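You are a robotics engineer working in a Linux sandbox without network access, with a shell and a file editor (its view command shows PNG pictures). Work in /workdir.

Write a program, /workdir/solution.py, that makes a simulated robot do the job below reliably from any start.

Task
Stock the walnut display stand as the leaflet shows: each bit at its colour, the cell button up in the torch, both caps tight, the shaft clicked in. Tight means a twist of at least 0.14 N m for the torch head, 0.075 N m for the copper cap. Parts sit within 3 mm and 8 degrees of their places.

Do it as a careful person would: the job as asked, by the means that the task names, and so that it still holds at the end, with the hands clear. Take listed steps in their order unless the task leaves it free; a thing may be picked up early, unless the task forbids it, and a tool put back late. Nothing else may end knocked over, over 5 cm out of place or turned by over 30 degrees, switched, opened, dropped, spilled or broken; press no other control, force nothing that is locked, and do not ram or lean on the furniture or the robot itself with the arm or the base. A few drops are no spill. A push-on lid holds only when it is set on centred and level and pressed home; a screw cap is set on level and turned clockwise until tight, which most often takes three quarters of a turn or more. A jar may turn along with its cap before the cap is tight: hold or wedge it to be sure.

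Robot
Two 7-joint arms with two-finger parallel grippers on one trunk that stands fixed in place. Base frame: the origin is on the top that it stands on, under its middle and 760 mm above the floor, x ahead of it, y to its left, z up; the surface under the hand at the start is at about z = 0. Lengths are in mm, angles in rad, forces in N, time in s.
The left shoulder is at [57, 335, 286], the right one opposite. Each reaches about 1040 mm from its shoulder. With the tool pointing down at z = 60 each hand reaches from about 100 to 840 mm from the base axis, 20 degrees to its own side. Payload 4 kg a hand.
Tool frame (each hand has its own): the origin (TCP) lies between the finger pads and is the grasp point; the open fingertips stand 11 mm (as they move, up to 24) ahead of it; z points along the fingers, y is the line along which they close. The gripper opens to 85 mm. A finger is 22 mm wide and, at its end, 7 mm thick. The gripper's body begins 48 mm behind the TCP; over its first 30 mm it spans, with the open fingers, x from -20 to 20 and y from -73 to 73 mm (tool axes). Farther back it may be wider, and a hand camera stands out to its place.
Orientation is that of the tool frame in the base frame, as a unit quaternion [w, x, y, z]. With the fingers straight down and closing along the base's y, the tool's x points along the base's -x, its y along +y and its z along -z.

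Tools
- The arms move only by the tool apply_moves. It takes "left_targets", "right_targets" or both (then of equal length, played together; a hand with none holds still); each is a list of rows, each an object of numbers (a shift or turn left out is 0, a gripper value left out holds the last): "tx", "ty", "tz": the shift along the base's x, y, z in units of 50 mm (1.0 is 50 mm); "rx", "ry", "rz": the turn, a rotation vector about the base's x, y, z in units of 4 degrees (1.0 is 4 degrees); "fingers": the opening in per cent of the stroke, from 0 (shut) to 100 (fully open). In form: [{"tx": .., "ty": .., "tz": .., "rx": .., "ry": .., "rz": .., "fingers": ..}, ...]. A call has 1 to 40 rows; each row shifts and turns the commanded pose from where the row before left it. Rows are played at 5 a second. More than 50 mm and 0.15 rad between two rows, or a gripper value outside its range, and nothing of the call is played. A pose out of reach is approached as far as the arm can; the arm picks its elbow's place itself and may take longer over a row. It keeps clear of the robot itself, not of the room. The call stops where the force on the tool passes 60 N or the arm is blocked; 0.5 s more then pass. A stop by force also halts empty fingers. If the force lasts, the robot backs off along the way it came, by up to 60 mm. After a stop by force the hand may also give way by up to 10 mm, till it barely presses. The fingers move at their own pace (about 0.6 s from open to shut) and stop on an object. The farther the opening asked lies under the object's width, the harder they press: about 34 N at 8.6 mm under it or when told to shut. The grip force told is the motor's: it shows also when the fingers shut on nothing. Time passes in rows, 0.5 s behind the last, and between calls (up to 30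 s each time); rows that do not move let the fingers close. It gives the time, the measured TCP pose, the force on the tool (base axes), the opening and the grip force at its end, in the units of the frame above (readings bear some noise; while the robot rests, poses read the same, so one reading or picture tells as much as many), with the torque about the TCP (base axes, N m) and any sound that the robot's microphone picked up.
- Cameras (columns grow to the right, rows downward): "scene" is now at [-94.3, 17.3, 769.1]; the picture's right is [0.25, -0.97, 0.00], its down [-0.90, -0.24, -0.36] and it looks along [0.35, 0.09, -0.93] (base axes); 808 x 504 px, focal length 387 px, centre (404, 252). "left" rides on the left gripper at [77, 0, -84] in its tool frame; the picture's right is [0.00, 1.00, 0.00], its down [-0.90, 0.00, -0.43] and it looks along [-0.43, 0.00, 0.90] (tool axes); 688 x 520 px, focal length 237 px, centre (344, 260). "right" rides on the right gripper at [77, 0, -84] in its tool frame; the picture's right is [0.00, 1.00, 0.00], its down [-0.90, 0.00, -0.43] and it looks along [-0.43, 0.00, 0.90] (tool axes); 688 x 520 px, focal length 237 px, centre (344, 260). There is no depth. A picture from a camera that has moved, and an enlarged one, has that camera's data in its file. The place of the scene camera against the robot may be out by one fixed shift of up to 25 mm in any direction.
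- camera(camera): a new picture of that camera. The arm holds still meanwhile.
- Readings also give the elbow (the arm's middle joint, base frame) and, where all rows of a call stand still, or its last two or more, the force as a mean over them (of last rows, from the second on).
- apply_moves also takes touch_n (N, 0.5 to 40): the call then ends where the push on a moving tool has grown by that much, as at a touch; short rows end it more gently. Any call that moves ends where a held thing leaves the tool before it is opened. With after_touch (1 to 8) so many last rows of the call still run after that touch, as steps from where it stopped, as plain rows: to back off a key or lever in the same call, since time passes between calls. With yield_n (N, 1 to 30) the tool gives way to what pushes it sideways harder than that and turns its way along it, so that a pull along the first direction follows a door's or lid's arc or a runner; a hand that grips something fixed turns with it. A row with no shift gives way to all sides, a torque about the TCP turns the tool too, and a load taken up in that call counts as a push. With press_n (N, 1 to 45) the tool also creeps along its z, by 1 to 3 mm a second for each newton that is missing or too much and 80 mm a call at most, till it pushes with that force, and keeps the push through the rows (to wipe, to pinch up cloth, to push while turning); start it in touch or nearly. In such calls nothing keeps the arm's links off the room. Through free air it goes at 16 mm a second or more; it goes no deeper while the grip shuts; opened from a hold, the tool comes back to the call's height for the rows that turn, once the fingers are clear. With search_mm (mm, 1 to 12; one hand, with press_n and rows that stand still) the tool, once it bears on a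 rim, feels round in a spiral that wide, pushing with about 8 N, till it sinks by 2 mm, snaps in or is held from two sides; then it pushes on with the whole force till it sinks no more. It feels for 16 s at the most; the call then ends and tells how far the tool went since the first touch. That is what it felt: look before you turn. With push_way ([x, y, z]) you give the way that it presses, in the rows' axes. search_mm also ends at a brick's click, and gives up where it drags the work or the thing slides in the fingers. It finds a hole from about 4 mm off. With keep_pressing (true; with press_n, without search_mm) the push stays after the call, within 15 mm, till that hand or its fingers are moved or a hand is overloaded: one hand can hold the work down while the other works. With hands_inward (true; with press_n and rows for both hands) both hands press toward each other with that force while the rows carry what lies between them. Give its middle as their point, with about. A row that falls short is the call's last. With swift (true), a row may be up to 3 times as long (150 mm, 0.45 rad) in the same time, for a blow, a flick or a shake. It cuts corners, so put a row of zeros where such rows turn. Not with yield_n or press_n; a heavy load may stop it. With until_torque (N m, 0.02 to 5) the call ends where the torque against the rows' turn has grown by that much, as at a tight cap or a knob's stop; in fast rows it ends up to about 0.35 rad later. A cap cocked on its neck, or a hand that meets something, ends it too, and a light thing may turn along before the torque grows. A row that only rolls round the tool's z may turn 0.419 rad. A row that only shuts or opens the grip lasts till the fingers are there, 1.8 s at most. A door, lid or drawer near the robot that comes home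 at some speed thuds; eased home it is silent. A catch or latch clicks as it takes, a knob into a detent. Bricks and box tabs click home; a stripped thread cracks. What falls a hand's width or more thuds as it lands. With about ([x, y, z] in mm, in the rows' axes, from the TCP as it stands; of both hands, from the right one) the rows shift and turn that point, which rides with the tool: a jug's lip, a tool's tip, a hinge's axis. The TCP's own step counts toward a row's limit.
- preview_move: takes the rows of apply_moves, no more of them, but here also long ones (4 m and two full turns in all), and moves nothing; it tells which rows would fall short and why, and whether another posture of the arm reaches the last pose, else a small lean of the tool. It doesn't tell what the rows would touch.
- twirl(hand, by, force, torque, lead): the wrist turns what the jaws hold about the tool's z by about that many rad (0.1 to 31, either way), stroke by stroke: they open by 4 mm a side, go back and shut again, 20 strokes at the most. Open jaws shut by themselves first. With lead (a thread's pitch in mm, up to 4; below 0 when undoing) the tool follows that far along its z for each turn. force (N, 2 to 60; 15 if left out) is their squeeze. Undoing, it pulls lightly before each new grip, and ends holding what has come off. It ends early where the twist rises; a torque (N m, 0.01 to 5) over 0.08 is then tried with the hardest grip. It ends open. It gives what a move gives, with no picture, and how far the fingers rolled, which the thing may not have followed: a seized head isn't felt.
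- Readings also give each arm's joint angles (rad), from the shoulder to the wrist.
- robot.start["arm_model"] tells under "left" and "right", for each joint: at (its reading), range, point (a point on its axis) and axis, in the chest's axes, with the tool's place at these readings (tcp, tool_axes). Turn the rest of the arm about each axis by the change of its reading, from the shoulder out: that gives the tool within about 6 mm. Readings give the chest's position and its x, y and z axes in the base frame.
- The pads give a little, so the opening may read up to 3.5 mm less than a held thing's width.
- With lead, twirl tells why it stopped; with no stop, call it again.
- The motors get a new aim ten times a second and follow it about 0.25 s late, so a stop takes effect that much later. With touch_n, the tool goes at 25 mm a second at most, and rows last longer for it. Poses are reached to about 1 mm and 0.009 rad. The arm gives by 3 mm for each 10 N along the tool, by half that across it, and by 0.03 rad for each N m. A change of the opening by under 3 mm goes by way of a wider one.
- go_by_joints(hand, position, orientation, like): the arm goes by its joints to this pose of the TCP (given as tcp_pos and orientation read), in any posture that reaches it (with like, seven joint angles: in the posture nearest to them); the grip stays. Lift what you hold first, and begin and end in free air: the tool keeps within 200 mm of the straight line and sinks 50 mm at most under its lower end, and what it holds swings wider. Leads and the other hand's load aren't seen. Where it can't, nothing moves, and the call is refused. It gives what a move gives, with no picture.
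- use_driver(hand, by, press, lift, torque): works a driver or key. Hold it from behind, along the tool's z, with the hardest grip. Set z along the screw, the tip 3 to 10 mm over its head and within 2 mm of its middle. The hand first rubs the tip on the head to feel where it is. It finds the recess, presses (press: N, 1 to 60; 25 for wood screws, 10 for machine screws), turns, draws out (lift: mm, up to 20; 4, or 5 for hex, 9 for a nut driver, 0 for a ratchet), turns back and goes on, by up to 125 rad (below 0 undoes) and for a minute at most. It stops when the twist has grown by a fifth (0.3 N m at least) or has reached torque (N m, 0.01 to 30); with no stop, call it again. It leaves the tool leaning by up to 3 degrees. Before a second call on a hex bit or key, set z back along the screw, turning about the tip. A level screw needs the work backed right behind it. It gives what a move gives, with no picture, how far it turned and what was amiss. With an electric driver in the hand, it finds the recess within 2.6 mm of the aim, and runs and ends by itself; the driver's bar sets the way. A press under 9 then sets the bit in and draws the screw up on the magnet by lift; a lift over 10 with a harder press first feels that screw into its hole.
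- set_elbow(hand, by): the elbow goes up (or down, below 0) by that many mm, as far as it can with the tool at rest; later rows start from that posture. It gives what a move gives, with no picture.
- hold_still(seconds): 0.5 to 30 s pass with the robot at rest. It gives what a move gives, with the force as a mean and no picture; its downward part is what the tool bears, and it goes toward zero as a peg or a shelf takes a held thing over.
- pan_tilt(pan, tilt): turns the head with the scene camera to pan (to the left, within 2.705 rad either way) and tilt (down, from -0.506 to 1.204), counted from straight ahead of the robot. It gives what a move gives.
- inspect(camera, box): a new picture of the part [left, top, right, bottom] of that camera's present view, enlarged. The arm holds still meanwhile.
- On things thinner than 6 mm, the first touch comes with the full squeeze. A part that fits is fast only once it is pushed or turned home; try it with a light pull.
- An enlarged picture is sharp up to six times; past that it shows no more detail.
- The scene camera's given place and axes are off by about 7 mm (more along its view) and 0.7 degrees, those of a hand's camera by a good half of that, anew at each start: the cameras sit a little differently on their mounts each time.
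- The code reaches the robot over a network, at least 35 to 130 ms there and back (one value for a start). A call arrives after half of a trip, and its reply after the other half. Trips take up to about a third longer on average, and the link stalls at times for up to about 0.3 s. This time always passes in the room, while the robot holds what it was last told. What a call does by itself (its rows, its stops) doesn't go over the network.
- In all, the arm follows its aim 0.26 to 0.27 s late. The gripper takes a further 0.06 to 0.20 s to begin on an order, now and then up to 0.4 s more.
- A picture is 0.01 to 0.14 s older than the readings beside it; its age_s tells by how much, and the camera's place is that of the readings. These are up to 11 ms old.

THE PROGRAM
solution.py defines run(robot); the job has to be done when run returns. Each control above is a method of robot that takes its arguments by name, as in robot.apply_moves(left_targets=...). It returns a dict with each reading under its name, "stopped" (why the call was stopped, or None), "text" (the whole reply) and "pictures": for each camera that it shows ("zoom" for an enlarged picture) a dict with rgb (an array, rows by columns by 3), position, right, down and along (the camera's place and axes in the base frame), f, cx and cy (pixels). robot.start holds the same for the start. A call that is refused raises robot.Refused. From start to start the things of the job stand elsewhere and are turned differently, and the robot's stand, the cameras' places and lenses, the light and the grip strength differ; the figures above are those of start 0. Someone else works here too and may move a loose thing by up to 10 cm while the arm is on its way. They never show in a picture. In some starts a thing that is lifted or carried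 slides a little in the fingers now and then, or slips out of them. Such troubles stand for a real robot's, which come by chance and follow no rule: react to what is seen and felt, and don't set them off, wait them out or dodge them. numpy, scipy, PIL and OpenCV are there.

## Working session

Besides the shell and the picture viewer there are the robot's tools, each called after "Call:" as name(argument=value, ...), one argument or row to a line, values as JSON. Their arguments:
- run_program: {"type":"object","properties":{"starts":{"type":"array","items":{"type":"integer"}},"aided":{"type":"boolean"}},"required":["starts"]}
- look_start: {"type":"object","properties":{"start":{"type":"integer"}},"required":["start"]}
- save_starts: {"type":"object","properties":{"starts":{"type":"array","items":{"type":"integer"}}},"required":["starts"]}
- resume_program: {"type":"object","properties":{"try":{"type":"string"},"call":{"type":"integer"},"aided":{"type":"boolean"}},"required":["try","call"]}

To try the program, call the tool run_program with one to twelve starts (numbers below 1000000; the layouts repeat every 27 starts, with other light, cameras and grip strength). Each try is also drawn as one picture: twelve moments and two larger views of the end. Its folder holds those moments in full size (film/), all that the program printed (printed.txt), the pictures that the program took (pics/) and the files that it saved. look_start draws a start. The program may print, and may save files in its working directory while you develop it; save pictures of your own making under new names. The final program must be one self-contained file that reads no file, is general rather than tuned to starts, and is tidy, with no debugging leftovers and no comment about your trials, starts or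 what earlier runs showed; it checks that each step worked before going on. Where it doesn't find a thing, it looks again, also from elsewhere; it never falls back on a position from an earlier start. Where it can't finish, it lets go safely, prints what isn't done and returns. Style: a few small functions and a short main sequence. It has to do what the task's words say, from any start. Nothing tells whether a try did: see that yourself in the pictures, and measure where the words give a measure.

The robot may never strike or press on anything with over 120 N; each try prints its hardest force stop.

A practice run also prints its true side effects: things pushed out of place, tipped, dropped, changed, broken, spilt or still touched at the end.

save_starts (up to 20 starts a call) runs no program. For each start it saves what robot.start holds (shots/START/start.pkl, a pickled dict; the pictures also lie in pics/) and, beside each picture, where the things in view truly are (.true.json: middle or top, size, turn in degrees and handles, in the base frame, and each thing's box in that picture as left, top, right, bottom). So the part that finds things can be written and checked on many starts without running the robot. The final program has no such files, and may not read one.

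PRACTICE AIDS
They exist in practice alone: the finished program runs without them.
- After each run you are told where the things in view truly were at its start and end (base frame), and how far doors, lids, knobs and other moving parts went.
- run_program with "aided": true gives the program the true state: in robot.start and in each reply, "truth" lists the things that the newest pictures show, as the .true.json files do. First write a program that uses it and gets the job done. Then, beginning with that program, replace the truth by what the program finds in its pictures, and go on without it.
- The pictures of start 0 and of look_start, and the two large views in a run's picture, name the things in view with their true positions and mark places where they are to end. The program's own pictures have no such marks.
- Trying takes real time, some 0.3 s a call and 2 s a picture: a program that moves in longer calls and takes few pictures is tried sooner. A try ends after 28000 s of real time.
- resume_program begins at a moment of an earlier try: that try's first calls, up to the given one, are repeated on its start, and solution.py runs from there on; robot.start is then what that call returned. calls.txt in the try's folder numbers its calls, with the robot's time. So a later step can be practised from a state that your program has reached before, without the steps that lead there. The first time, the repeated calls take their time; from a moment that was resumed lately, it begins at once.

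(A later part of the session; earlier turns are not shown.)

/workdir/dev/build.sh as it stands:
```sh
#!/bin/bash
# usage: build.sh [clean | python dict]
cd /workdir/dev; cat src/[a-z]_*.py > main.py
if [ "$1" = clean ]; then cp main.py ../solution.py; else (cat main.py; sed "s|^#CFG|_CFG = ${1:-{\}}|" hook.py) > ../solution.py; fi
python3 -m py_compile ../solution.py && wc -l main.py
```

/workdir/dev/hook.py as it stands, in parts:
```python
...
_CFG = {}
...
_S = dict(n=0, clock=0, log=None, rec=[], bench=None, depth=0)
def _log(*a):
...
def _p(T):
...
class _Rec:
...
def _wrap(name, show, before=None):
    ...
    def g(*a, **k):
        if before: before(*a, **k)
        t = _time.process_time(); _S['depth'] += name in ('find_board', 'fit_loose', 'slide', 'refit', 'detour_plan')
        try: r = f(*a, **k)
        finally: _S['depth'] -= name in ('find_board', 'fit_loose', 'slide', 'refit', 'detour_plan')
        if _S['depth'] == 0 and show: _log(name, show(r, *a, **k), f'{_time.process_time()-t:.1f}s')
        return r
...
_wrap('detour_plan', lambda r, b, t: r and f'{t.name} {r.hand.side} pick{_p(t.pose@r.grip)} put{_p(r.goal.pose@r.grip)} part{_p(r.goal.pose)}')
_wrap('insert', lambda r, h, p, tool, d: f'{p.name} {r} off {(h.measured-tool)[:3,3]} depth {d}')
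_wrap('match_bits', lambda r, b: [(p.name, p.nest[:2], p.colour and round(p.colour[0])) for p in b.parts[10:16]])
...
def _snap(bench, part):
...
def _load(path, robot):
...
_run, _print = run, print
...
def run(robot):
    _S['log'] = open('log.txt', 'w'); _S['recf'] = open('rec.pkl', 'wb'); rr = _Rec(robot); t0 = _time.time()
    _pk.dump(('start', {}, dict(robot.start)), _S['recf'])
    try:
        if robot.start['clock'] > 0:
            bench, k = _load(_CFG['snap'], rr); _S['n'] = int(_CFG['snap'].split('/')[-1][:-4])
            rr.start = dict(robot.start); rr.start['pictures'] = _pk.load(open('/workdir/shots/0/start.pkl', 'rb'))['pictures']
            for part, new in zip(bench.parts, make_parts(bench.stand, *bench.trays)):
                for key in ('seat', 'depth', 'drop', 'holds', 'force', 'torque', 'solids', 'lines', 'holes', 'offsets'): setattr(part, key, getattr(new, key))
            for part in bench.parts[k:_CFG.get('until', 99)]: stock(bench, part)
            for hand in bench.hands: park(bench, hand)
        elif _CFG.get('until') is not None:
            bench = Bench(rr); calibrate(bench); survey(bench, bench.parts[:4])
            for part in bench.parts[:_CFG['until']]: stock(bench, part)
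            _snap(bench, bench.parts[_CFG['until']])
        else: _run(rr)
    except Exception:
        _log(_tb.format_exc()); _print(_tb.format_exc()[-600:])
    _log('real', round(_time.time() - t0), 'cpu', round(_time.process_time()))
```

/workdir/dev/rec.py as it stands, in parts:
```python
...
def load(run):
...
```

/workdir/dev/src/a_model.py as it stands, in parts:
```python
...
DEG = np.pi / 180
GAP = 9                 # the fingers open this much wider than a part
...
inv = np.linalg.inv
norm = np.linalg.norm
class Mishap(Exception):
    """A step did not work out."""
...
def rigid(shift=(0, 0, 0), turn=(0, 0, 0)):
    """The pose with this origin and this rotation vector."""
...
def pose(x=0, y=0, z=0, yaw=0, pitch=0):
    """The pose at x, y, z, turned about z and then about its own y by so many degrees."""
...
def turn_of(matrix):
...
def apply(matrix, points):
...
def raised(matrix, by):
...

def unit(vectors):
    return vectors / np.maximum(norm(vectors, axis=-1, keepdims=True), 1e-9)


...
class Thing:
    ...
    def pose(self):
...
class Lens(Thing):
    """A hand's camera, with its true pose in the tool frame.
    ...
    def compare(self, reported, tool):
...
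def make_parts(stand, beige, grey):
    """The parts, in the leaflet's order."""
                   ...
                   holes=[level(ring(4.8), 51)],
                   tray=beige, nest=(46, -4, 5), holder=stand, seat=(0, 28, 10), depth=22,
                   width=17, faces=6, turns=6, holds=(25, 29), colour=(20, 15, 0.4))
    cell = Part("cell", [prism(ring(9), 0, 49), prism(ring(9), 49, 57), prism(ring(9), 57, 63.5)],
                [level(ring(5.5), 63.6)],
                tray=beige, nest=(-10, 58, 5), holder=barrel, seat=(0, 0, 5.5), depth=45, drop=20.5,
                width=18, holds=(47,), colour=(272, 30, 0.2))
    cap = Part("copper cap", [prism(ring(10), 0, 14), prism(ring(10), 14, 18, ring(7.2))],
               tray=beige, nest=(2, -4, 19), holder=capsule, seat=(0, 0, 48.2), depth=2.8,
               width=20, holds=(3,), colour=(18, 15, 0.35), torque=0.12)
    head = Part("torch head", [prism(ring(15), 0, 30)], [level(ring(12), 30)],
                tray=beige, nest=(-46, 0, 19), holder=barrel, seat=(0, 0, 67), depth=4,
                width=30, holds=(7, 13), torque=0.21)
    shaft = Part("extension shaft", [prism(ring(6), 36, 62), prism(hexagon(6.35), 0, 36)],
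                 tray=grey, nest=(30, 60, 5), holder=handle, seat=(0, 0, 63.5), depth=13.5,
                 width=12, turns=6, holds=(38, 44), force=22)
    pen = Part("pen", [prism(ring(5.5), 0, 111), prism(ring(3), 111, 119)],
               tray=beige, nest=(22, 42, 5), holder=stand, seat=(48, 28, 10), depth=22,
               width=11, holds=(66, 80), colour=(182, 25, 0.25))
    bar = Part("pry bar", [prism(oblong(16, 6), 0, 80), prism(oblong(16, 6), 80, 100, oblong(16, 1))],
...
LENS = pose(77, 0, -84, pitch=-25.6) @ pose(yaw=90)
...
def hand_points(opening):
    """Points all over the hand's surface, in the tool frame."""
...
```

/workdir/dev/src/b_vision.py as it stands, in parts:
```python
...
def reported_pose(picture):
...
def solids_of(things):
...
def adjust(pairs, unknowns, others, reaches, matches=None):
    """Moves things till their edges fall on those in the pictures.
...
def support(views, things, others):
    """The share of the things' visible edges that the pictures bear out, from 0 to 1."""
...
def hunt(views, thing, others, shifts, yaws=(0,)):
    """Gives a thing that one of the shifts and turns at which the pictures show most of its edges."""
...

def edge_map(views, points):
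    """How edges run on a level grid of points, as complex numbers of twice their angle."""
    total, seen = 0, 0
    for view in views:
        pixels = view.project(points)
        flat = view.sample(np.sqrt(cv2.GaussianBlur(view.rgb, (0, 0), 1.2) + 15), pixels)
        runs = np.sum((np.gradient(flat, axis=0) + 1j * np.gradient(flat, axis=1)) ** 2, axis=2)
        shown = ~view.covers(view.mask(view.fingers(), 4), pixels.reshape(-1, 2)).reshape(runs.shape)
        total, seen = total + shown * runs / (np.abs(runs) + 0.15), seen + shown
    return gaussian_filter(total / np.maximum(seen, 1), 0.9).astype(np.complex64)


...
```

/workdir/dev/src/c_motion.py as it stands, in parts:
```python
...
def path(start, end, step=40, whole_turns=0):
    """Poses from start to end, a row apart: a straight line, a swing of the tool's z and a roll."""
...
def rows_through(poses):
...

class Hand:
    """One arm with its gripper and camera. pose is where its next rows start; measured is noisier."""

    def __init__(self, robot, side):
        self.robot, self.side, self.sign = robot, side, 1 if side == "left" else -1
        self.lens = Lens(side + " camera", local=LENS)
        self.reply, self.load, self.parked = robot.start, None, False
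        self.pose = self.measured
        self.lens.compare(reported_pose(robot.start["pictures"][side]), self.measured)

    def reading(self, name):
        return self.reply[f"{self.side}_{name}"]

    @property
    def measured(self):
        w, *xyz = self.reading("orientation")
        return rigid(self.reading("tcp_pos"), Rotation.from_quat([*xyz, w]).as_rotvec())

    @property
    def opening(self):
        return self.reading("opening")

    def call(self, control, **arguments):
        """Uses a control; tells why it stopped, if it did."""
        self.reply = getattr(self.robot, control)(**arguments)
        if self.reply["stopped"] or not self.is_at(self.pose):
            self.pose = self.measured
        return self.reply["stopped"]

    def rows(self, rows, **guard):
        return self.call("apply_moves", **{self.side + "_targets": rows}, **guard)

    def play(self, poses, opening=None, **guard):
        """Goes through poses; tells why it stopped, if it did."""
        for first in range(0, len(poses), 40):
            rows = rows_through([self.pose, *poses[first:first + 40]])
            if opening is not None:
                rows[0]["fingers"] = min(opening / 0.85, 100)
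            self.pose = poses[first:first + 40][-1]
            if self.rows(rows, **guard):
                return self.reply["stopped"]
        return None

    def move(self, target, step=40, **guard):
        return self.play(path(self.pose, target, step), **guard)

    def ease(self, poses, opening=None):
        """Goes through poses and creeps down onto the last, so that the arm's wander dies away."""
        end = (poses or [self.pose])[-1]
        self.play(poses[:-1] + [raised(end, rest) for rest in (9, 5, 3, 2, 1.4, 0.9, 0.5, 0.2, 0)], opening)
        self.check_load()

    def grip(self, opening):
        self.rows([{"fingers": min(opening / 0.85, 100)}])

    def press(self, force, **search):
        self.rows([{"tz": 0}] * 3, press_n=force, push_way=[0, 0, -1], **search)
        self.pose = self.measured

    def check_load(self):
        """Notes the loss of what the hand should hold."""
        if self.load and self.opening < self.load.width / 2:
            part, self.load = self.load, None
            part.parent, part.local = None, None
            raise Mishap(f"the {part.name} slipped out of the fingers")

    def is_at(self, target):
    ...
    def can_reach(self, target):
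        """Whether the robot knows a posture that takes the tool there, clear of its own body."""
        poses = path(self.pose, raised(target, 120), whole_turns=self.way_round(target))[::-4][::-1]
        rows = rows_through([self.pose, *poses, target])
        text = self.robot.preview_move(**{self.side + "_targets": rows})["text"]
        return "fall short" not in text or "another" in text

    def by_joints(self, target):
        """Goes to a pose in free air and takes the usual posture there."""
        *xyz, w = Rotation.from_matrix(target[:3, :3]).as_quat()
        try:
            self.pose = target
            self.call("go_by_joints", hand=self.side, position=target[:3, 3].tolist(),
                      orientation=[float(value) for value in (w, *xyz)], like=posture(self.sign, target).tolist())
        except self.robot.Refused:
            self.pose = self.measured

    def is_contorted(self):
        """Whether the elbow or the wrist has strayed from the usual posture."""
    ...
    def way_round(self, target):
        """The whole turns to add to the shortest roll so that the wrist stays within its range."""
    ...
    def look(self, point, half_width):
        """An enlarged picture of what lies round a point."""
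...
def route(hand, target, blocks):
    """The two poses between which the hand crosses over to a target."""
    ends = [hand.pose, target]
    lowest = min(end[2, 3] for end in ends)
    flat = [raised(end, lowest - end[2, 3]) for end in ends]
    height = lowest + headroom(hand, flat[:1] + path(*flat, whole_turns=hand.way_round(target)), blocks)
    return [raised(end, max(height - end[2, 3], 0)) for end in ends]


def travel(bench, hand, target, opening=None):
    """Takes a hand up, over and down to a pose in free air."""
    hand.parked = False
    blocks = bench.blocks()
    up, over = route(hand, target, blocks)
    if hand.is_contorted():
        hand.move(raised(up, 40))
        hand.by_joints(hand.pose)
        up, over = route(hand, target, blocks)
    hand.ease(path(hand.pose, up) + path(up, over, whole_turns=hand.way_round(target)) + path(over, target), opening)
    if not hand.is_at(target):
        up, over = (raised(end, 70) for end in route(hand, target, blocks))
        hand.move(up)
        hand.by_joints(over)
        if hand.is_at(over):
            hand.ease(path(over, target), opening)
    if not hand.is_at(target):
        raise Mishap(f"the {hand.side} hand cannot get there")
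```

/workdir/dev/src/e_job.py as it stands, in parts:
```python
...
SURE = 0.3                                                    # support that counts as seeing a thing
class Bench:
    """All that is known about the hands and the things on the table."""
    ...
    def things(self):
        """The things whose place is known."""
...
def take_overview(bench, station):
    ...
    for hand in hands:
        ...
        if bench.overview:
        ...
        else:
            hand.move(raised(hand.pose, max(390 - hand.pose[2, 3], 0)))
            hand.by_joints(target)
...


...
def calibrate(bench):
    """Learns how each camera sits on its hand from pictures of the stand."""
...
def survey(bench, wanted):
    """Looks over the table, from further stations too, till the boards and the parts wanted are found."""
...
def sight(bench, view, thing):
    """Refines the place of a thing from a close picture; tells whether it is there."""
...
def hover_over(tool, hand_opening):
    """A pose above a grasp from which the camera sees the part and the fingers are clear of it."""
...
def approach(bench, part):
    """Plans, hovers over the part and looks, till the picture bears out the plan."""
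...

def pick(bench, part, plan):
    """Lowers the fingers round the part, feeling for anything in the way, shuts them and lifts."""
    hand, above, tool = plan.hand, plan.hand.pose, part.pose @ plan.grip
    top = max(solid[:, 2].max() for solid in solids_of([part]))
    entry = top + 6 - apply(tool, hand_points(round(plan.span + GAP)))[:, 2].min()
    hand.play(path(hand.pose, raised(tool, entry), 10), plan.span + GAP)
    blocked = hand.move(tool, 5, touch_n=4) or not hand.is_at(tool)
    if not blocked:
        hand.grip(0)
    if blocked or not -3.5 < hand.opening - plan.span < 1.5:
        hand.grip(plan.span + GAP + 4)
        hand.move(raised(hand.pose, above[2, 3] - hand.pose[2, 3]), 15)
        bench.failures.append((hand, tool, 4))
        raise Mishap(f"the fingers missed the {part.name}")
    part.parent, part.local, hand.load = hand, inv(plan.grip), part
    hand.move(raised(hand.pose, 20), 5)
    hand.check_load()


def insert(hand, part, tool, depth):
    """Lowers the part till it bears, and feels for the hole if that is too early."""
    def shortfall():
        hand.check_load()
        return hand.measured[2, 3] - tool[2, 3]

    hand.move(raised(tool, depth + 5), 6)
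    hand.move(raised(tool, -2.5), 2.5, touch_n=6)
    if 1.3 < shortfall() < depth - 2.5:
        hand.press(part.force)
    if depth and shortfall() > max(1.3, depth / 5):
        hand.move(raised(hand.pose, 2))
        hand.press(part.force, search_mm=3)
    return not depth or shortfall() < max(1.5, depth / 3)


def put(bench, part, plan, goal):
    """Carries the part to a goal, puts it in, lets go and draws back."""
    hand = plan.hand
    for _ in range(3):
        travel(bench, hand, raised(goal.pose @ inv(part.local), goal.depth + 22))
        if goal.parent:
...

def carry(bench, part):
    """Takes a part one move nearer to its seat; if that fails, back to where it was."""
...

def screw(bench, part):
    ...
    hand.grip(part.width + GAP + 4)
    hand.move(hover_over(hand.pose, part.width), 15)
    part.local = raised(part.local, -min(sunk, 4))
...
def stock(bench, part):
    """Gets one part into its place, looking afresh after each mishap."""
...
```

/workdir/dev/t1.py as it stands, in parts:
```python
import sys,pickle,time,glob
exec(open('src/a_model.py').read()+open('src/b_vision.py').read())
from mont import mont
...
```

View /tmp/m.png

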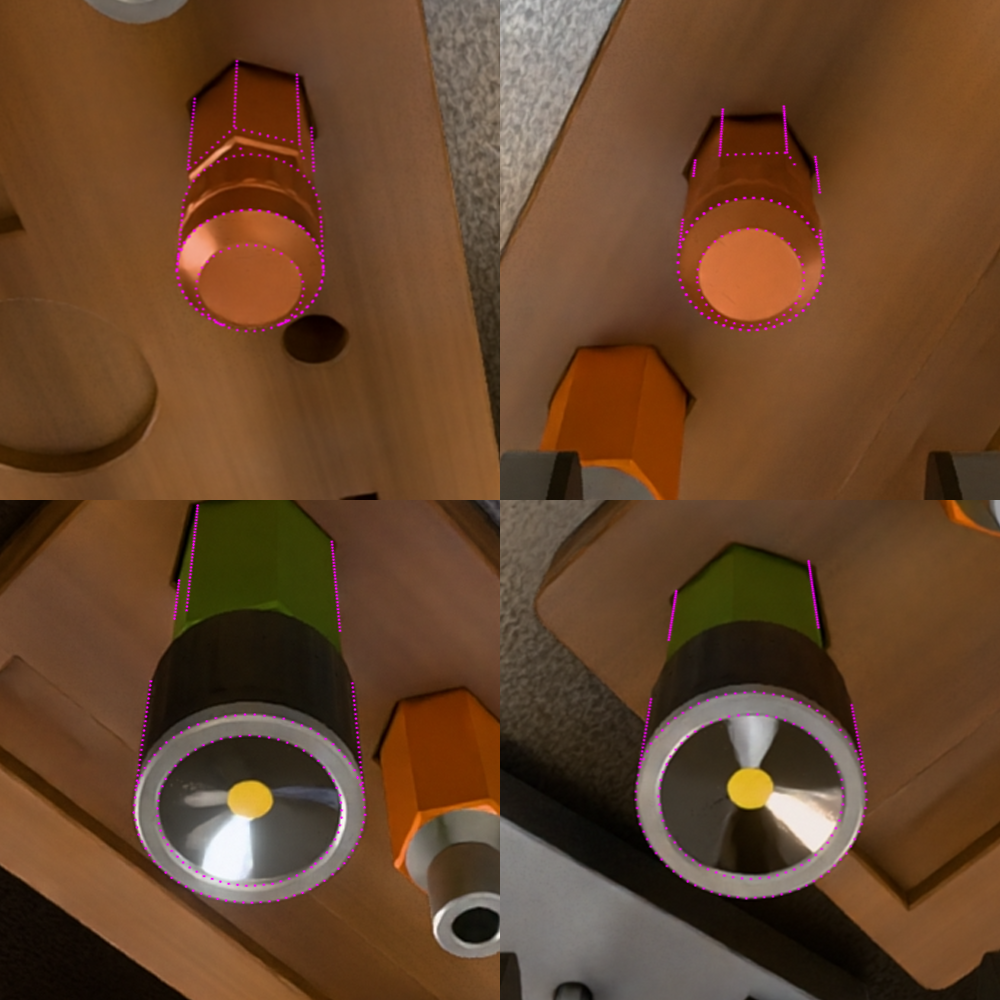

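```bash
cd /workdir/dev
python3 - <<'E'
import re
p='src/c_motion.py'; s=open(p).read()
a=s.index('class Hand:'); b=s.index('    def reading(')
s=s[:a]+'''class Hand:
    """One arm with its gripper and camera.

    pose is where the tool is. aim is where its rows count from: the robot does not tell it, and
    the tool scatters round it by up to a millimetre, so it is averaged over the moves since a stop.
    """

    def __init__(self, robot, side):
        self.robot, self.side, self.sign = robot, side, 1 if side == "left" else -1
        self.lens = Lens(side + " camera", local=LENS)
        self.reply, self.load, self.parked = robot.start, None, False
        self.pose, self.aim, self.moves = self.measured, self.measured, 0
        self.lens.compare(reported_pose(robot.start["pictures"][side]), self.measured)

'''+s[b:]
a=s.index('    def call('); b=s.index('    def check_load(')
s=s[:a]+'''    def call(self, control, **arguments):
        """Uses a control; tells why it stopped, if it did."""
        self.reply = getattr(self.robot, control)(**arguments)
        before, self.pose = self.pose, self.measured
        if self.reply["stopped"] or not self.is_at(self.aim):
            self.aim, self.moves = self.pose, 1
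        elif norm((self.pose - before)[:3, 3]) > 2:
            self.moves = min(self.moves + 1, 8)
            self.aim = blend(self.aim, self.pose, 1 / self.moves)
        self.check_load()
        return self.reply["stopped"]

    def rows(self, rows, **guard):
        return self.call("apply_moves", **{self.side + "_targets": rows}, **guard)

    def play(self, poses, opening=None, **guard):
        """Goes through poses; tells why it stopped, if it did."""
        for first in range(0, len(poses), 40):
            rows = rows_through([self.aim, *poses[first:first + 40]])
            if opening is not None:
                rows[0]["fingers"] = min(opening / 0.85, 100)
            self.aim = poses[first:first + 40][-1]
            if self.rows(rows, **guard):
                return self.reply["stopped"]
        return None

    def move(self, target, step=40, **guard):
        return self.play(path(self.aim, target, step), **guard)

    def grip(self, opening):
        self.rows([{"fingers": min(opening / 0.85, 100)}])

    def press(self, force, **search):
        self.moves = 0
        self.rows([{"tz": 0}] * 3, press_n=force, push_way=[0, 0, -1], **search)
        self.aim = self.pose

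'''+s[b:]
s=s.replace("path(self.pose, raised(target, 120)","path(self.aim, raised(target, 120)").replace("rows_through([self.pose, *poses, target])","rows_through([self.aim, *poses, target])")
s=s.replace('''        try:
            self.pose = target
            self.call(''','''        before, self.aim, self.moves = self.aim, target, 8
        try:
            self.call(''').replace('''        except self.robot.Refused:
            self.pose = self.measured''','''        except self.robot.Refused:
            self.aim, self.moves = before, 0''')
s=s.replace("ends = [hand.pose, target]","ends = [hand.aim, target]")
a=s.index('    hand.parked = False\n    blocks')
s=s[:a]+'''    if hand.parked:
        hand.parked, hand.moves = False, 0
    blocks = bench.blocks()
    up, over = route(hand, target, blocks)
    if hand.is_contorted():
        hand.move(raised(up, 40))
        hand.by_joints(hand.aim)
        up, over = route(hand, target, blocks)
    hand.play(path(hand.aim, up) + path(up, over, whole_turns=hand.way_round(target)) + path(over, target), opening)
    if not hand.is_at(target):
        up, over = (raised(end, 70) for end in route(hand, target, blocks))
        hand.move(up)
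        hand.by_joints(over)
        if hand.is_at(over):
            hand.play(path(hand.aim, target), opening)
    if not hand.is_at(target):
        raise Mishap(f"the {hand.side} hand cannot get there")


'''
open(p,'w').write(s)
p='src/a_model.py'; s=open(p).read()
s=s.replace('''def unit(vectors)''','''def blend(start, end, share):
    """The pose that lies a share of the way from one pose to another."""
    between = rigid(turn=share * turn_of(end @ inv(start))) @ start
    between[:3, 3] = start[:3, 3] + share * (end - start)[:3, 3]
    return between


def unit(vectors)''')
s=s.replace("seat=(0, 0, 48.2), depth=2.8","seat=(0, 0, 48.3), depth=2.7").replace("seat=(0, 0, 67), depth=4","seat=(0, 0, 68.4), depth=2.6")
open(p,'w').write(s)
p='src/b_vision.py'; s=open(p).read()
s=s.replace('''def edge_map(''','''def fit_load(view, part, others, slip):
    """Fits a held part that may have slid by slip or swung between the pads; gives its support."""
    across, along = view.tool[:3, 1], part.pose[:3, 2]
    axes = rigid(view.tool[:3, 3])
    axes[:3, :3] = np.c_[np.cross(across, along), across, along]
    if slip > 1:
        hunt([view], part, others, np.outer(np.linspace(-slip, slip, 41), along))
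    adjust([(view, part)], [(part, axes, (0.5, 0.2, slip, 0.2, 1, 0))], others, (1.5, 0.8))
    return support([view], [part], others)


def edge_map(''')
open(p,'w').write(s)
p='src/e_job.py'; s=open(p).read()
s=s.replace("hand.move(raised(hand.pose, max(390 - hand.pose[2, 3], 0)))","hand.move(raised(hand.aim, max(390 - hand.aim[2, 3], 0)))")
a=s.index('def pick('); b=s.index('def carry(')
s=s[:a]+'''def pick(bench, part, plan):
    """Lowers the fingers round the part, feeling for anything in the way, shuts them and lifts."""
    hand, above, tool = plan.hand, plan.hand.aim, part.pose @ plan.grip
    top = max(solid[:, 2].max() for solid in solids_of([part]))
    entry = top + 6 - apply(tool, hand_points(round(plan.span + GAP)))[:, 2].min()
    hand.play(path(hand.aim, raised(tool, entry), 15), plan.span + GAP)
    blocked = hand.move(tool, 5, touch_n=4) or not hand.is_at(tool)
    off = (inv(tool) @ hand.pose)[:3, 3] * [0.7, 0, 0.7]
    if not blocked:
        hand.grip(0)
    if blocked or not -3.5 < hand.opening - plan.span < 1.5:
        hand.grip(plan.span + GAP + 4)
        hand.move(raised(hand.aim, above[2, 3] - hand.aim[2, 3]), 15)
        bench.failures.append((hand, tool, 4))
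        raise Mishap(f"the fingers missed the {part.name}")
    part.parent, part.local, hand.load = hand, inv(plan.grip @ rigid(off)), part
    hand.move(raised(hand.aim, 20), 7)


def take_aim(bench, hand, goal, half_width, slip):
    """Looks at the load and the goal together; gives the tool's pose that puts the one in the other."""
    view = hand.look(apply(goal.pose, [0, 0, goal.depth + half_width / 10]), half_width)
    if goal.parent:
        board = goal.parent.parent or goal.parent
        if half_width > 60 and not sight(bench, view, board):
            board.local = None
            raise Mishap(f"the {board.name} is not where it was")
        if goal.parent is not board:
            sight(bench, view, goal.parent)
    before = hand.load.local
    if fit_load(view, hand.load, bench.things(), slip) < SURE:
        hand.load.local = before
    return goal.pose @ inv(hand.load.local)


def insert(bench, hand, goal, tool):
    """Lowers the load into its goal. Where it lands on the rim, looks, lifts a little and aims again."""
    part = hand.load
    for attempt in range(6):
        hand.move(raised(tool, goal.depth + 3), 6)
        hand.move(raised(tool, -2.5), 2.5 if goal.depth < 30 else 4, touch_n=5)
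        if hand.pose[2, 3] - tool[2, 3] < max(goal.depth - 1.4, 0) or not goal.depth:
            break
        tool = take_aim(bench, hand, goal, 45, 0.7)
    else:
        hand.move(raised(tool, goal.depth + 2))
        hand.press(10, search_mm=5)
    if goal.depth and (hand.pose[2, 3] - tool[2, 3] > 1.2 or part.force > 15):
        hand.move(raised(tool, -part.force / 3), 2.5, touch_n=part.force)
    return hand.pose[2, 3] - tool[2, 3] < max(goal.depth - 1.4, 1.4)


def put(bench, part, plan, goal):
    """Carries the part to a goal, puts it in, lets go and draws back."""
    hand = plan.hand
    for _ in range(2):
        travel(bench, hand, raised(goal.pose @ inv(part.local), goal.depth + 20))
        if insert(bench, hand, goal, take_aim(bench, hand, goal, 100, 8)):
            part.parent, part.local, hand.load = goal.parent, goal.local, None
            hand.grip(plan.span + GAP)
            hand.move(hover_over(hand.aim, plan.span), 15)
            return
        hand.move(raised(hand.aim, 10), 10)
    raise Mishap(f"the {part.name} does not go in")


'''+s[b:]
s=s.replace("hand.move(hover_over(hand.pose, part.width), 15)","hand.move(hover_over(hand.aim, part.width), 15)")
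open(p,'w').write(s)
s=open('hook.py').read()
s=s.replace("_wrap('insert', lambda r, h, p, tool, d: f'{p.name} {r} off {(h.measured-tool)[:3,3]} depth {d}')","""_wrap('insert', lambda r, b, h, g, tool: f'{h.load.name} {r} off {(h.measured-tool)[:3,3]} depth {g.depth}')
def _b4(v, p, *a): _S['was'] = p.pose
_wrap('fit_load', lambda r, v, p, *a: f"{p.name} {r:.2f} moved {v.tool[:3,:3].T@(p.pose-_S['was'])[:3,3]} {v.tool[:3,:3].T@turn_of(p.pose@inv(_S['was']))/DEG}", _b4)
_wrap('take_aim', lambda r, *a: _p(r))""").replace("'refit', 'detour_plan')","'refit', 'detour_plan', 'fit_load')")
a=s.index("        if robot.start['clock'] > 0:"); b=s.index("    except Exception:\n        _log(_tb")
s=s[:a]+'''        for k, cfg in _CFG.get('by', {}).items():
            if np.allclose(_pk.load(open(f'/workdir/shots/{k}/start.pkl', 'rb'))['left_tcp_pos'], robot.start['left_tcp_pos'], atol=2): _CFG.update(cfg)
        if robot.start['clock'] > 0:
            bench, k = _load(_CFG['snap'], rr); _S['n'] = int(_CFG['snap'].split('/')[-1][:-4])
            rr.start = dict(robot.start); rr.start['pictures'] = _pk.load(open('/workdir/shots/0/start.pkl', 'rb'))['pictures']
            for part, new in zip(bench.parts, make_parts(bench.stand, *bench.trays)):
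                for key in ('seat', 'depth', 'drop', 'holds', 'force', 'torque', 'solids', 'lines', 'holes', 'offsets'): setattr(part, key, getattr(new, key))
            todo = _CFG.get('only', range(k, 18))
        elif 'only' in _CFG:
            bench = Bench(rr); calibrate(bench); todo = _CFG['only']; survey(bench, bench.parts[:4])
        else: _run(rr); todo = None
        if todo is not None:
            for k in todo: stock(bench, bench.parts[k])
            _snap(bench, bench.parts[-1])
            if 'exp' in _CFG: exec(open('/workdir/dev/' + _CFG['exp']).read(), globals()); experiment(bench)
'''+s[b:]
open('hook.py','w').write(s)
E
cat > x_peck.py <<'E'
def experiment(bench):
    part = bench.parts[6]; plan = approach(bench, part); pick(bench, part, plan); hand, goal = plan.hand, plan.goal
    travel(bench, hand, raised(goal.pose @ inv(part.local), goal.depth + 20))
    tool = take_aim(bench, hand, goal, 100, 8); _snap(bench, part)
    rng = np.random.default_rng(1)
    for k in range(44):
        off = np.r_[rng.uniform(-1, 1, 2) * (0.9 if k % 2 else 0.2), 0]; t = rigid(off) @ tool
        hand.move(raised(t, goal.depth + 3), 6)
        hand.move(raised(t, goal.depth - 4), 2.5 if k < 22 else 5, touch_n=3)
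        sunk = tool[2, 3] + goal.depth - hand.pose[2, 3]
        v = hand.look(apply(goal.pose, [0, 0, goal.depth + 3]), 25)
        _log('PECK', k, off[:2], 'got', (v.tool - tool)[:2, 3], 'sunk', round(sunk, 1))
E
./build.sh "{'maxbad':6,'only':[7,8,9,10,11,12,13,14,15,16,17],'by':{0:{'only':[1],'exp':'x_peck.py'}}}"
```

```text
1405 main.py
```

Call:
run_program(
  starts=[0,1,7,9],
)

```text
start 0: the program ran to its end; ended at 234 s after 198 calls; force stops 0; side effects: gs shaft is still touched; picture: runs/016_start0/film.png
truly, at the start (base frame, mm): walnut display stand middle [248.0, 17.0, 16.0], turned -93.0 degrees; torch barrel middle [329.0, -155.0, 41.0], turned -90.0 degrees; driver handle middle [313.0, 297.0, 44.0], turned -80.0 degrees; copper capsule middle [247.0, -290.0, 26.0], turned 109.0 degrees; pocket pen middle [315.0, -227.0, 65.0], turned -90.0 degrees; mini pry bar middle [335.0, -255.0, 55.0], turned -90.0 degrees; purple cell middle [477.0, -236.0, 33.0], turned 121.0 degrees; bit rail middle [198.0, 244.0, 27.0], turned -80.0 degrees; long red bit middle [238.0, 251.0, 30.0], turned -80.0 degrees; long orange bit middle [283.0, 217.0, 30.0], turned -80.0 degrees; long yellow bit middle [268.0, 299.0, 30.0], turned -80.0 degrees; long green bit middle [231.0, 293.0, 30.0], turned -80.0 degrees; long blue bit middle [275.0, 258.0, 30.0], turned -80.0 degrees; long white bit middle [245.0, 210.0, 30.0], turned -80.0 degrees; brass compass middle [217.0, -171.0, 28.0], turned -90.0 degrees; brass token middle [215.0, -242.0, 23.0], turned -90.0 degrees
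truly, at the end (base frame, mm): walnut display stand middle [248.0, 17.0, 16.0], turned -93.0 degrees; torch barrel middle [329.0, -155.0, 41.0], turned -90.0 degrees; driver handle middle [278.0, 65.0, 49.0], turned -153.0 degrees; copper capsule middle [247.0, -290.0, 26.0], turned 109.0 degrees; pocket pen middle [315.0, -227.0, 65.0], turned -90.0 degrees; mini pry bar middle [335.0, -255.0, 55.0], turned -90.0 degrees; purple cell middle [477.0, -236.0, 33.0], turned 121.0 degrees; bit rail middle [197.0, 244.0, 27.0], turned -80.0 degrees; long red bit middle [238.0, 251.0, 30.0], turned -80.0 degrees; long orange bit middle [282.0, 217.0, 30.0], turned -80.0 degrees; long yellow bit middle [268.0, 299.0, 30.0], turned -80.0 degrees; long green bit middle [230.0, 293.0, 30.0], turned -80.0 degrees; long blue bit middle [275.0, 258.0, 30.0], turned -80.0 degrees; long white bit middle [245.0, 210.0, 30.0], turned -80.0 degrees; brass compass middle [217.0, -171.0, 28.0], turned -90.0 degrees; brass token middle [215.0, -242.0, 23.0], turned -90.0 degrees

start 1: the program ran to its end; ended at 413 s after 278 calls; force stops 0; side effects: none; picture: runs/016_start1/film.png
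truly, at the start (base frame, mm): walnut display stand middle [259.0, -15.0, 16.0], turned -87.0 degrees; torch barrel middle [513.0, -258.0, 36.0], turned 36.0 degrees; driver handle middle [470.0, 262.0, 39.0], turned -86.0 degrees; copper capsule middle [241.0, -339.0, 26.0], turned -19.0 degrees; pocket pen middle [315.0, -277.0, 65.0], turned -90.0 degrees; mini pry bar middle [335.0, -305.0, 55.0], turned -90.0 degrees; purple cell middle [331.0, -245.0, 38.0], turned -90.0 degrees; bit rail middle [192.0, 235.0, 27.0], turned -89.0 degrees; long red bit middle [233.0, 236.0, 30.0], turned -89.0 degrees; long orange bit middle [272.0, 194.0, 30.0], turned -89.0 degrees; long yellow bit middle [270.0, 278.0, 30.0], turned -89.0 degrees; long green bit middle [232.0, 278.0, 30.0], turned -89.0 degrees; long blue bit middle [271.0, 236.0, 30.0], turned -89.0 degrees; long white bit middle [234.0, 194.0, 30.0], turned -89.0 degrees; brass compass middle [217.0, -221.0, 28.0], turned -90.0 degrees; brass token middle [215.0, -292.0, 23.0], turned -90.0 degrees
truly, at the end (base frame, mm): walnut display stand middle [259.0, -15.0, 16.0], turned -87.0 degrees; torch barrel middle [513.0, -258.0, 36.0], turned 36.0 degrees; driver handle middle [470.0, 262.0, 39.0], turned -86.0 degrees; copper capsule middle [241.0, -339.0, 26.0], turned -19.0 degrees; pocket pen middle [289.0, -62.0, 70.0], turned -57.0 degrees; mini pry bar middle [292.0, -114.0, 60.0], turned -87.0 degrees; purple cell middle [331.0, -245.0, 38.0], turned -90.0 degrees; bit rail middle [229.0, 37.0, 34.0], turned -87.0 degrees; long red bit middle [229.0, 90.0, 54.0], turned -87.0 degrees; long orange bit middle [230.0, 69.0, 54.0], turned -147.0 degrees; long yellow bit middle [231.0, 48.0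, 54.0], turned -87.0 degrees; long green bit middle [232.0, 27.0, 54.0], turned -87.0 degrees; long blue bit middle [234.0, 6.0, 54.0], turned -86.0 degrees; long white bit middle [235.0, -15.0, 54.0], turned -86.0 degrees; brass compass middle [234.0, -65.0, 35.0], turned -87.0 degrees; brass token middle [237.0, -121.0, 40.0], turned -87.0 degrees

start 7: the program ran to its end; ended at 390 s after 272 calls; force stops 0; side effects: none; picture: runs/016_start7/film.png
truly, at the start (base frame, mm): walnut display stand middle [258.0, 1.0, 16.0], turned -88.0 degrees; torch barrel middle [329.0, -205.0, 41.0], turned -90.0 degrees; driver handle middle [418.0, 290.0, 39.0], turned 12.0 degrees; copper capsule middle [314.0, -339.0, 26.0], turned -142.0 degrees; pocket pen middle [315.0, -277.0, 65.0], turned -90.0 degrees; mini pry bar middle [335.0, -305.0, 55.0], turned -90.0 degrees; purple cell middle [459.0, -249.0, 33.0], turned 135.0 degrees; bit rail middle [185.0, 232.0, 27.0], turned -92.0 degrees; long red bit middle [225.0, 231.0, 30.0], turned -92.0 degrees; long orange bit middle [262.0, 187.0, 30.0], turned -92.0 degrees; long yellow bit middle [265.0, 271.0, 30.0], turned -92.0 degrees; long green bit middle [227.0, 273.0, 30.0], turned -92.0 degrees; long blue bit middle [263.0, 229.0, 30.0], turned -92.0 degrees; long white bit middle [224.0, 189.0, 30.0], turned -92.0 degrees; brass compass middle [217.0, -221.0, 28.0], turned -90.0 degrees; brass token middle [215.0, -292.0, 23.0], turned -90.0 degrees
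truly, at the end (base frame, mm): walnut display stand middle [258.0, 1.0, 16.0], turned -88.0 degrees; torch barrel middle [329.0, -205.0, 41.0], turned -90.0 degrees; driver handle middle [418.0, 290.0, 39.0], turned 12.0 degrees; copper capsule middle [314.0, -339.0, 26.0], turned -142.0 degrees; pocket pen middle [288.0, -46.0, 70.0], turned -57.0 degrees; mini pry bar middle [291.0, -98.0, 60.0], turned -88.0 degrees; purple cell middle [459.0, -249.0, 33.0], turned 135.0 degrees; bit rail middle [230.0, 53.0, 34.0], turned -88.0 degrees; long red bit middle [231.0, 106.0, 54.0], turned -87.0 degrees; long orange bit middle [231.0, 84.0, 54.0], turned -147.0 degrees; long yellow bit middle [232.0, 63.0, 54.0], turned -88.0 degrees; long green bit middle [233.0, 42.0, 54.0], turned -88.0 degrees; long blue bit middle [234.0, 21.0, 54.0], turned -87.0 degrees; long white bit middle [235.0, 0.0, 54.0], turned -87.0 degrees; brass compass middle [233.0, -48.0, 35.0], turned -87.0 degrees; brass token middle [235.0, -104.0, 40.0], turned -88.0 degrees

start 9: the program ran to its end; ended at 418 s after 287 calls; force stops 0; side effects: none; picture: runs/016_start9/film.png
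truly, at the start (base frame, mm): walnut display stand middle [244.0, -6.0, 16.0], turned -63.0 degrees; torch barrel middle [329.0, -205.0, 41.0], turned -90.0 degrees; driver handle middle [398.0, 244.0, 39.0], turned -17.0 degrees; copper capsule middle [269.0, -301.0, 31.0], turned -90.0 degrees; pocket pen middle [315.0, -277.0, 65.0], turned -90.0 degrees; mini pry bar middle [335.0, -305.0, 55.0], turned -90.0 degrees; purple cell middle [437.0, -284.0, 33.0], turned -4.0 degrees; bit rail middle [210.0, 225.0, 27.0], turned -90.0 degrees; long red bit middle [251.0, 225.0, 30.0], turned -90.0 degrees; long orange bit middle [289.0, 183.0, 30.0], turned -90.0 degrees; long yellow bit middle [289.0, 267.0, 30.0], turned -90.0 degrees; long green bit middle [251.0, 267.0, 30.0], turned -90.0 degrees; long blue bit middle [289.0, 225.0, 30.0], turned -90.0 degrees; long white bit middle [251.0, 183.0, 30.0], turned -90.0 degrees; brass compass middle [217.0, -221.0, 28.0], turned -90.0 degrees; brass token middle [215.0, -292.0, 23.0], turned -90.0 degrees
truly, at the end (base frame, mm): walnut display stand middle [244.0, -6.0, 16.0], turned -63.0 degrees; torch barrel middle [329.0, -205.0, 41.0], turned -90.0 degrees; driver handle middle [398.0, 244.0, 39.0], turned -17.0 degrees; copper capsule middle [269.0, -301.0, 31.0], turned -90.0 degrees; pocket pen middle [290.0, -36.0, 70.0], turned -63.0 degrees; mini pry bar middle [314.0, -83.0, 60.0], turned -63.0 degrees; purple cell middle [437.0, -284.0, 33.0], turned -4.0 degrees; bit rail middle [195.0, 29.0, 34.0], turned -63.0 degrees; long red bit middle [173.0, 77.0, 54.0], turned -79.0 degrees; long orange bit middle [183.0, 58.0, 54.0], turned -123.0 degrees; long yellow bit middle [192.0, 39.0, 54.0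], turned -63.0 degrees; long green bit middle [202.0, 21.0, 54.0], turned -63.0 degrees; long blue bit middle [211.0, 2.0, 54.0], turned -61.0 degrees; long white bit middle [221.0, -17.0, 54.0], turned -63.0 degrees; brass compass middle [242.0, -61.0, 35.0], turned -63.0 degrees; brass token middle [267.0, -111.0, 40.0], turned -63.0 degrees
```

```bash
cd /workdir/dev; W=170 ./lg 016_start0 36 62; grep PECK ../runs/016_start0/log.txt | cut -c14-; tail -1 ../runs/016_start*/log.txt
```

```text
[ 36 73.9] fit_loose cell [0.69 0.72] (478.4,-235.9,0.0 y3.5 t0.0)
[ 36 73.9] search cell None (478.4,-235.9,0.0 y3.5 t0.0)
[ 36 73.9] ===== driver handle
[ 36 73.9] best_plan driver handle left pick(316.5,299.7,60.2 y40.1 t15.0) put(282.2,63.3,65.2 y-32.8 t15.0) span 21.0
[ 37 84.9] r 19 [289.4,-522.1,328.4] F [0.0,-1.0,-0.2] o 85.2 j7 1.0 
[ 40 86.2] l 1 [341.1,191.4,431.1] F [0.4,-0.6,-0.4] o 85.0 j7 2.7 
[ 41 91.4] l go_by 0 [340.6,190.8,430.2] F [-0.6,0.3,0.6] o 85.0 j7 2.4 
[ 42 93.7] l 8 [316.4,301.8,131.5] F [-0.1,0.4,0.4] o 50.3 j7 2.0 
[ 43 93.7] slide grey tray 0.55 (260.2,255.6,0.0 y-80.0 t0.0)
[ 43 93.7] support ['driver handle'] 0.55
[ 44 95.3] l 2 [316.4,300.6,114.2] F [0.1,0.1,0.1] o 30.7 j7 1.9 
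[ 45 98.2] l 11 {'touch_n': 4} [315.4,299.9,59.8] F [0.2,0.4,-0.7] o 30.7 j7 1.8 
[ 46 99.2] l 1 [316.1,299.9,60.7] F [0.9,0.4,1.7] o 21.0 j7 1.8 
[ 47 100.5] l 3 [315.5,300.0,80.3] F [1.2,-0.3,0.0] o 21.0 j7 1.9 
[ 48 103.9] l 14 [282.1,62.4,105.5] F [-0.5,-0.5,-0.9] o 21.0 j7 2.2 
[ 49 103.9] slide stand 0.65 (249.1,16.5,0.0 y-92.8 t0.0)
[ 49 103.9] fit_load driver handle 0.62 moved [-0.16 0.02 1.55] [0.09 0.13 0.03]
[ 49 103.9] take_aim (282.2,63.2,66.5 y-32.8 t14.9)
[ 50 105.5] l 3 [281.6,62.9,91.3] F [-0.4,-0.2,-1.3] o 21.0 j7 2.1 
[ 51 108.3] l 11 {'touch_n': 5} [281.7,63.1,65.6] F [0.2,1.4,4.0] o 21.0 j7 2.1 
[ 51 108.3] insert driver handle True off [-0.49 -0.09 -0.85] depth 22
[ 52 109.8] l 1 [281.6,63.0,65.6] F [-1.1,0.0,0.2] o 30.1 j7 2.1 
[ 53 111.5] l 5 [281.9,63.5,135.1] F [-0.3,-0.2,0.8] o 30.1 j7 2.2 
[ 54 111.5] support ['driver handle'] 0.35
[ 54 111.5] ===== token
[ 54 111.5] best_plan extension shaft left pick(328.7,236.0,69.4 y-5.0 t15.0) put(283.6,63.8,137.9 y-17.8 t15.0) span 12.0
[ 57 113.6] l 2 [281.5,62.8,176.1] F [0.4,-0.3,0.7] o 30.1 j7 2.2 
[ 58 115.7] l go_by 0 [282.3,63.2,175.4] F [-0.5,0.1,0.1] o 30.1 j7 2.6 
[ 59 117.4] l 5 [330.3,236.6,138.8] F [-0.4,-0.8,0.7] o 40.5 j7 2.7 
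[ 60 117.4] slide grey tray 0.54 (259.9,254.8,0.0 y-80.0 t0.0)
[ 60 117.4] support ['extension shaft'] 0.47
[ 61 119.1] l 3 [328.2,235.0,99.6] F [0.8,0.4,0.6] o 21.0 j7 2.7 
[ 62 121.0] l 6 {'touch_n': 4} [327.5,235.0,68.4] F [-0.1,0.0,0.2] o 21.0 j7 2.6 
PECK 0 [0.   0.18] got [-0.4   0.52] sunk 3.9
PECK 1 [-0.64  0.81] got [0.17 1.33] sunk 3.5
PECK 2 [-0.08 -0.03] got [-0.15  0.03] sunk 4.3
PECK 3 [ 0.59 -0.16] got [-0.17 -0.43] sunk 5.1
PECK 4 [ 0.02 -0.19] got [-0.14 -0.43] sunk 3.2
PECK 5 [0.46 0.07] got [ 0.22 -0.05] sunk 3.7
PECK 6 [-0.07  0.12] got [ 0.45 -0.51] sunk 3.8
PECK 7 [-0.35 -0.08] got [-0.7  -0.34] sunk 3.2
PECK 8 [-0.15 -0.04] got [-0.14 -0.34] sunk 3.8
PECK 9 [-0.53 -0.43] got [ 0.61 -0.21] sunk 4.2
PECK 10 [ 0.1  -0.09] got [ 0.46 -0.2 ] sunk 3.5
PECK 11 [-0.03  0.87] got [0.17 0.67] sunk 3.3
PECK 12 [0.18 0.09] got [ 0.49 -0.17] sunk 4.0
PECK 13 [ 0.07 -0.4 ] got [-0.21  0.04] sunk 4.3
PECK 14 [-0.14  0.19] got [-0.38 -0.27] sunk 3.3
PECK 15 [ 0.03 -0.69] got [0.06 0.01] sunk 4.8
PECK 16 [0.05 0.11] got [0.36 0.17] sunk 4.7
PECK 17 [0.2  0.75] got [0.64 0.18] sunk 4.5
PECK 18 [-0.18  0.01] got [0.19 0.05] sunk 4.3
PECK 19 [-0.07 -0.79] got [0.07 0.15] sunk 4.3
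PECK 20 [0.06 0.14] got [ 0.27 -0.06] sunk 4.1
PECK 21 [ 0.17 -0.43] got [ 0.43 -0.56] sunk 5.3
PECK 22 [0.14 0.  ] got [-0.01  0.47] sunk 3.9
PECK 23 [0.02 0.46] got [ 0.11 -0.44] sunk 4.3
PECK 24 [-0.14  0.13] got [-0.05  0.18] sunk 4.3
PECK 25 [0.33 0.52] got [0.7  0.45] sunk 3.4
PECK 26 [-0.12  0.12] got [-0.28  0.23] sunk 3.5
PECK 27 [-0.56 -0.75] got [ 0.1  -1.26] sunk 3.1
PECK 28 [0.14 0.14] got [ 0.78 -0.55] sunk 4.5
PECK 29 [ 0.68 -0.05] got [ 0.61 -0.17] sunk 3.8
PECK 30 [-0.09 -0.2 ] got [-0.34 -0.98] sunk 4.8
PECK 31 [0.26 0.4 ] got [0.45 0.74] sunk 4.2
PECK 32 [ 0.13 -0.09] got [-0.5  -0.37] sunk 3.5
PECK 33 [-0.51  0.25] got [-0.84  0.21] sunk 3.7
PECK 34 [0.12 0.19] got [0.16 0.42] sunk 4.1
PECK 35 [-0.63 -0.03] got [-0.4   0.99] sunk 3.8
PECK 36 [ 0.16 -0.03] got [ 0.1  -0.04] sunk 4.4
PECK 37 [ 0.16 -0.86] got [-0.52 -0.63] sunk 5.1
PECK 38 [0.07 0.17] got [-0.6   0.35] sunk 0.7
PECK 39 [0.59 0.69] got [0.71 0.84] sunk 4.2
PECK 40 [ 0.06 -0.1 ] got [0.5  0.73] sunk 4.6
PECK 41 [ 0.48 -0.52] got [ 0.86 -0.63] sunk 3.9
PECK 42 [ 0.13 -0.17] got [-0.74 -0.46] sunk 0.9
PECK 43 [ 0.59 -0.6 ] got [ 0.96 -0.31] sunk 4.8tail: option used in invalid context -- 1
```

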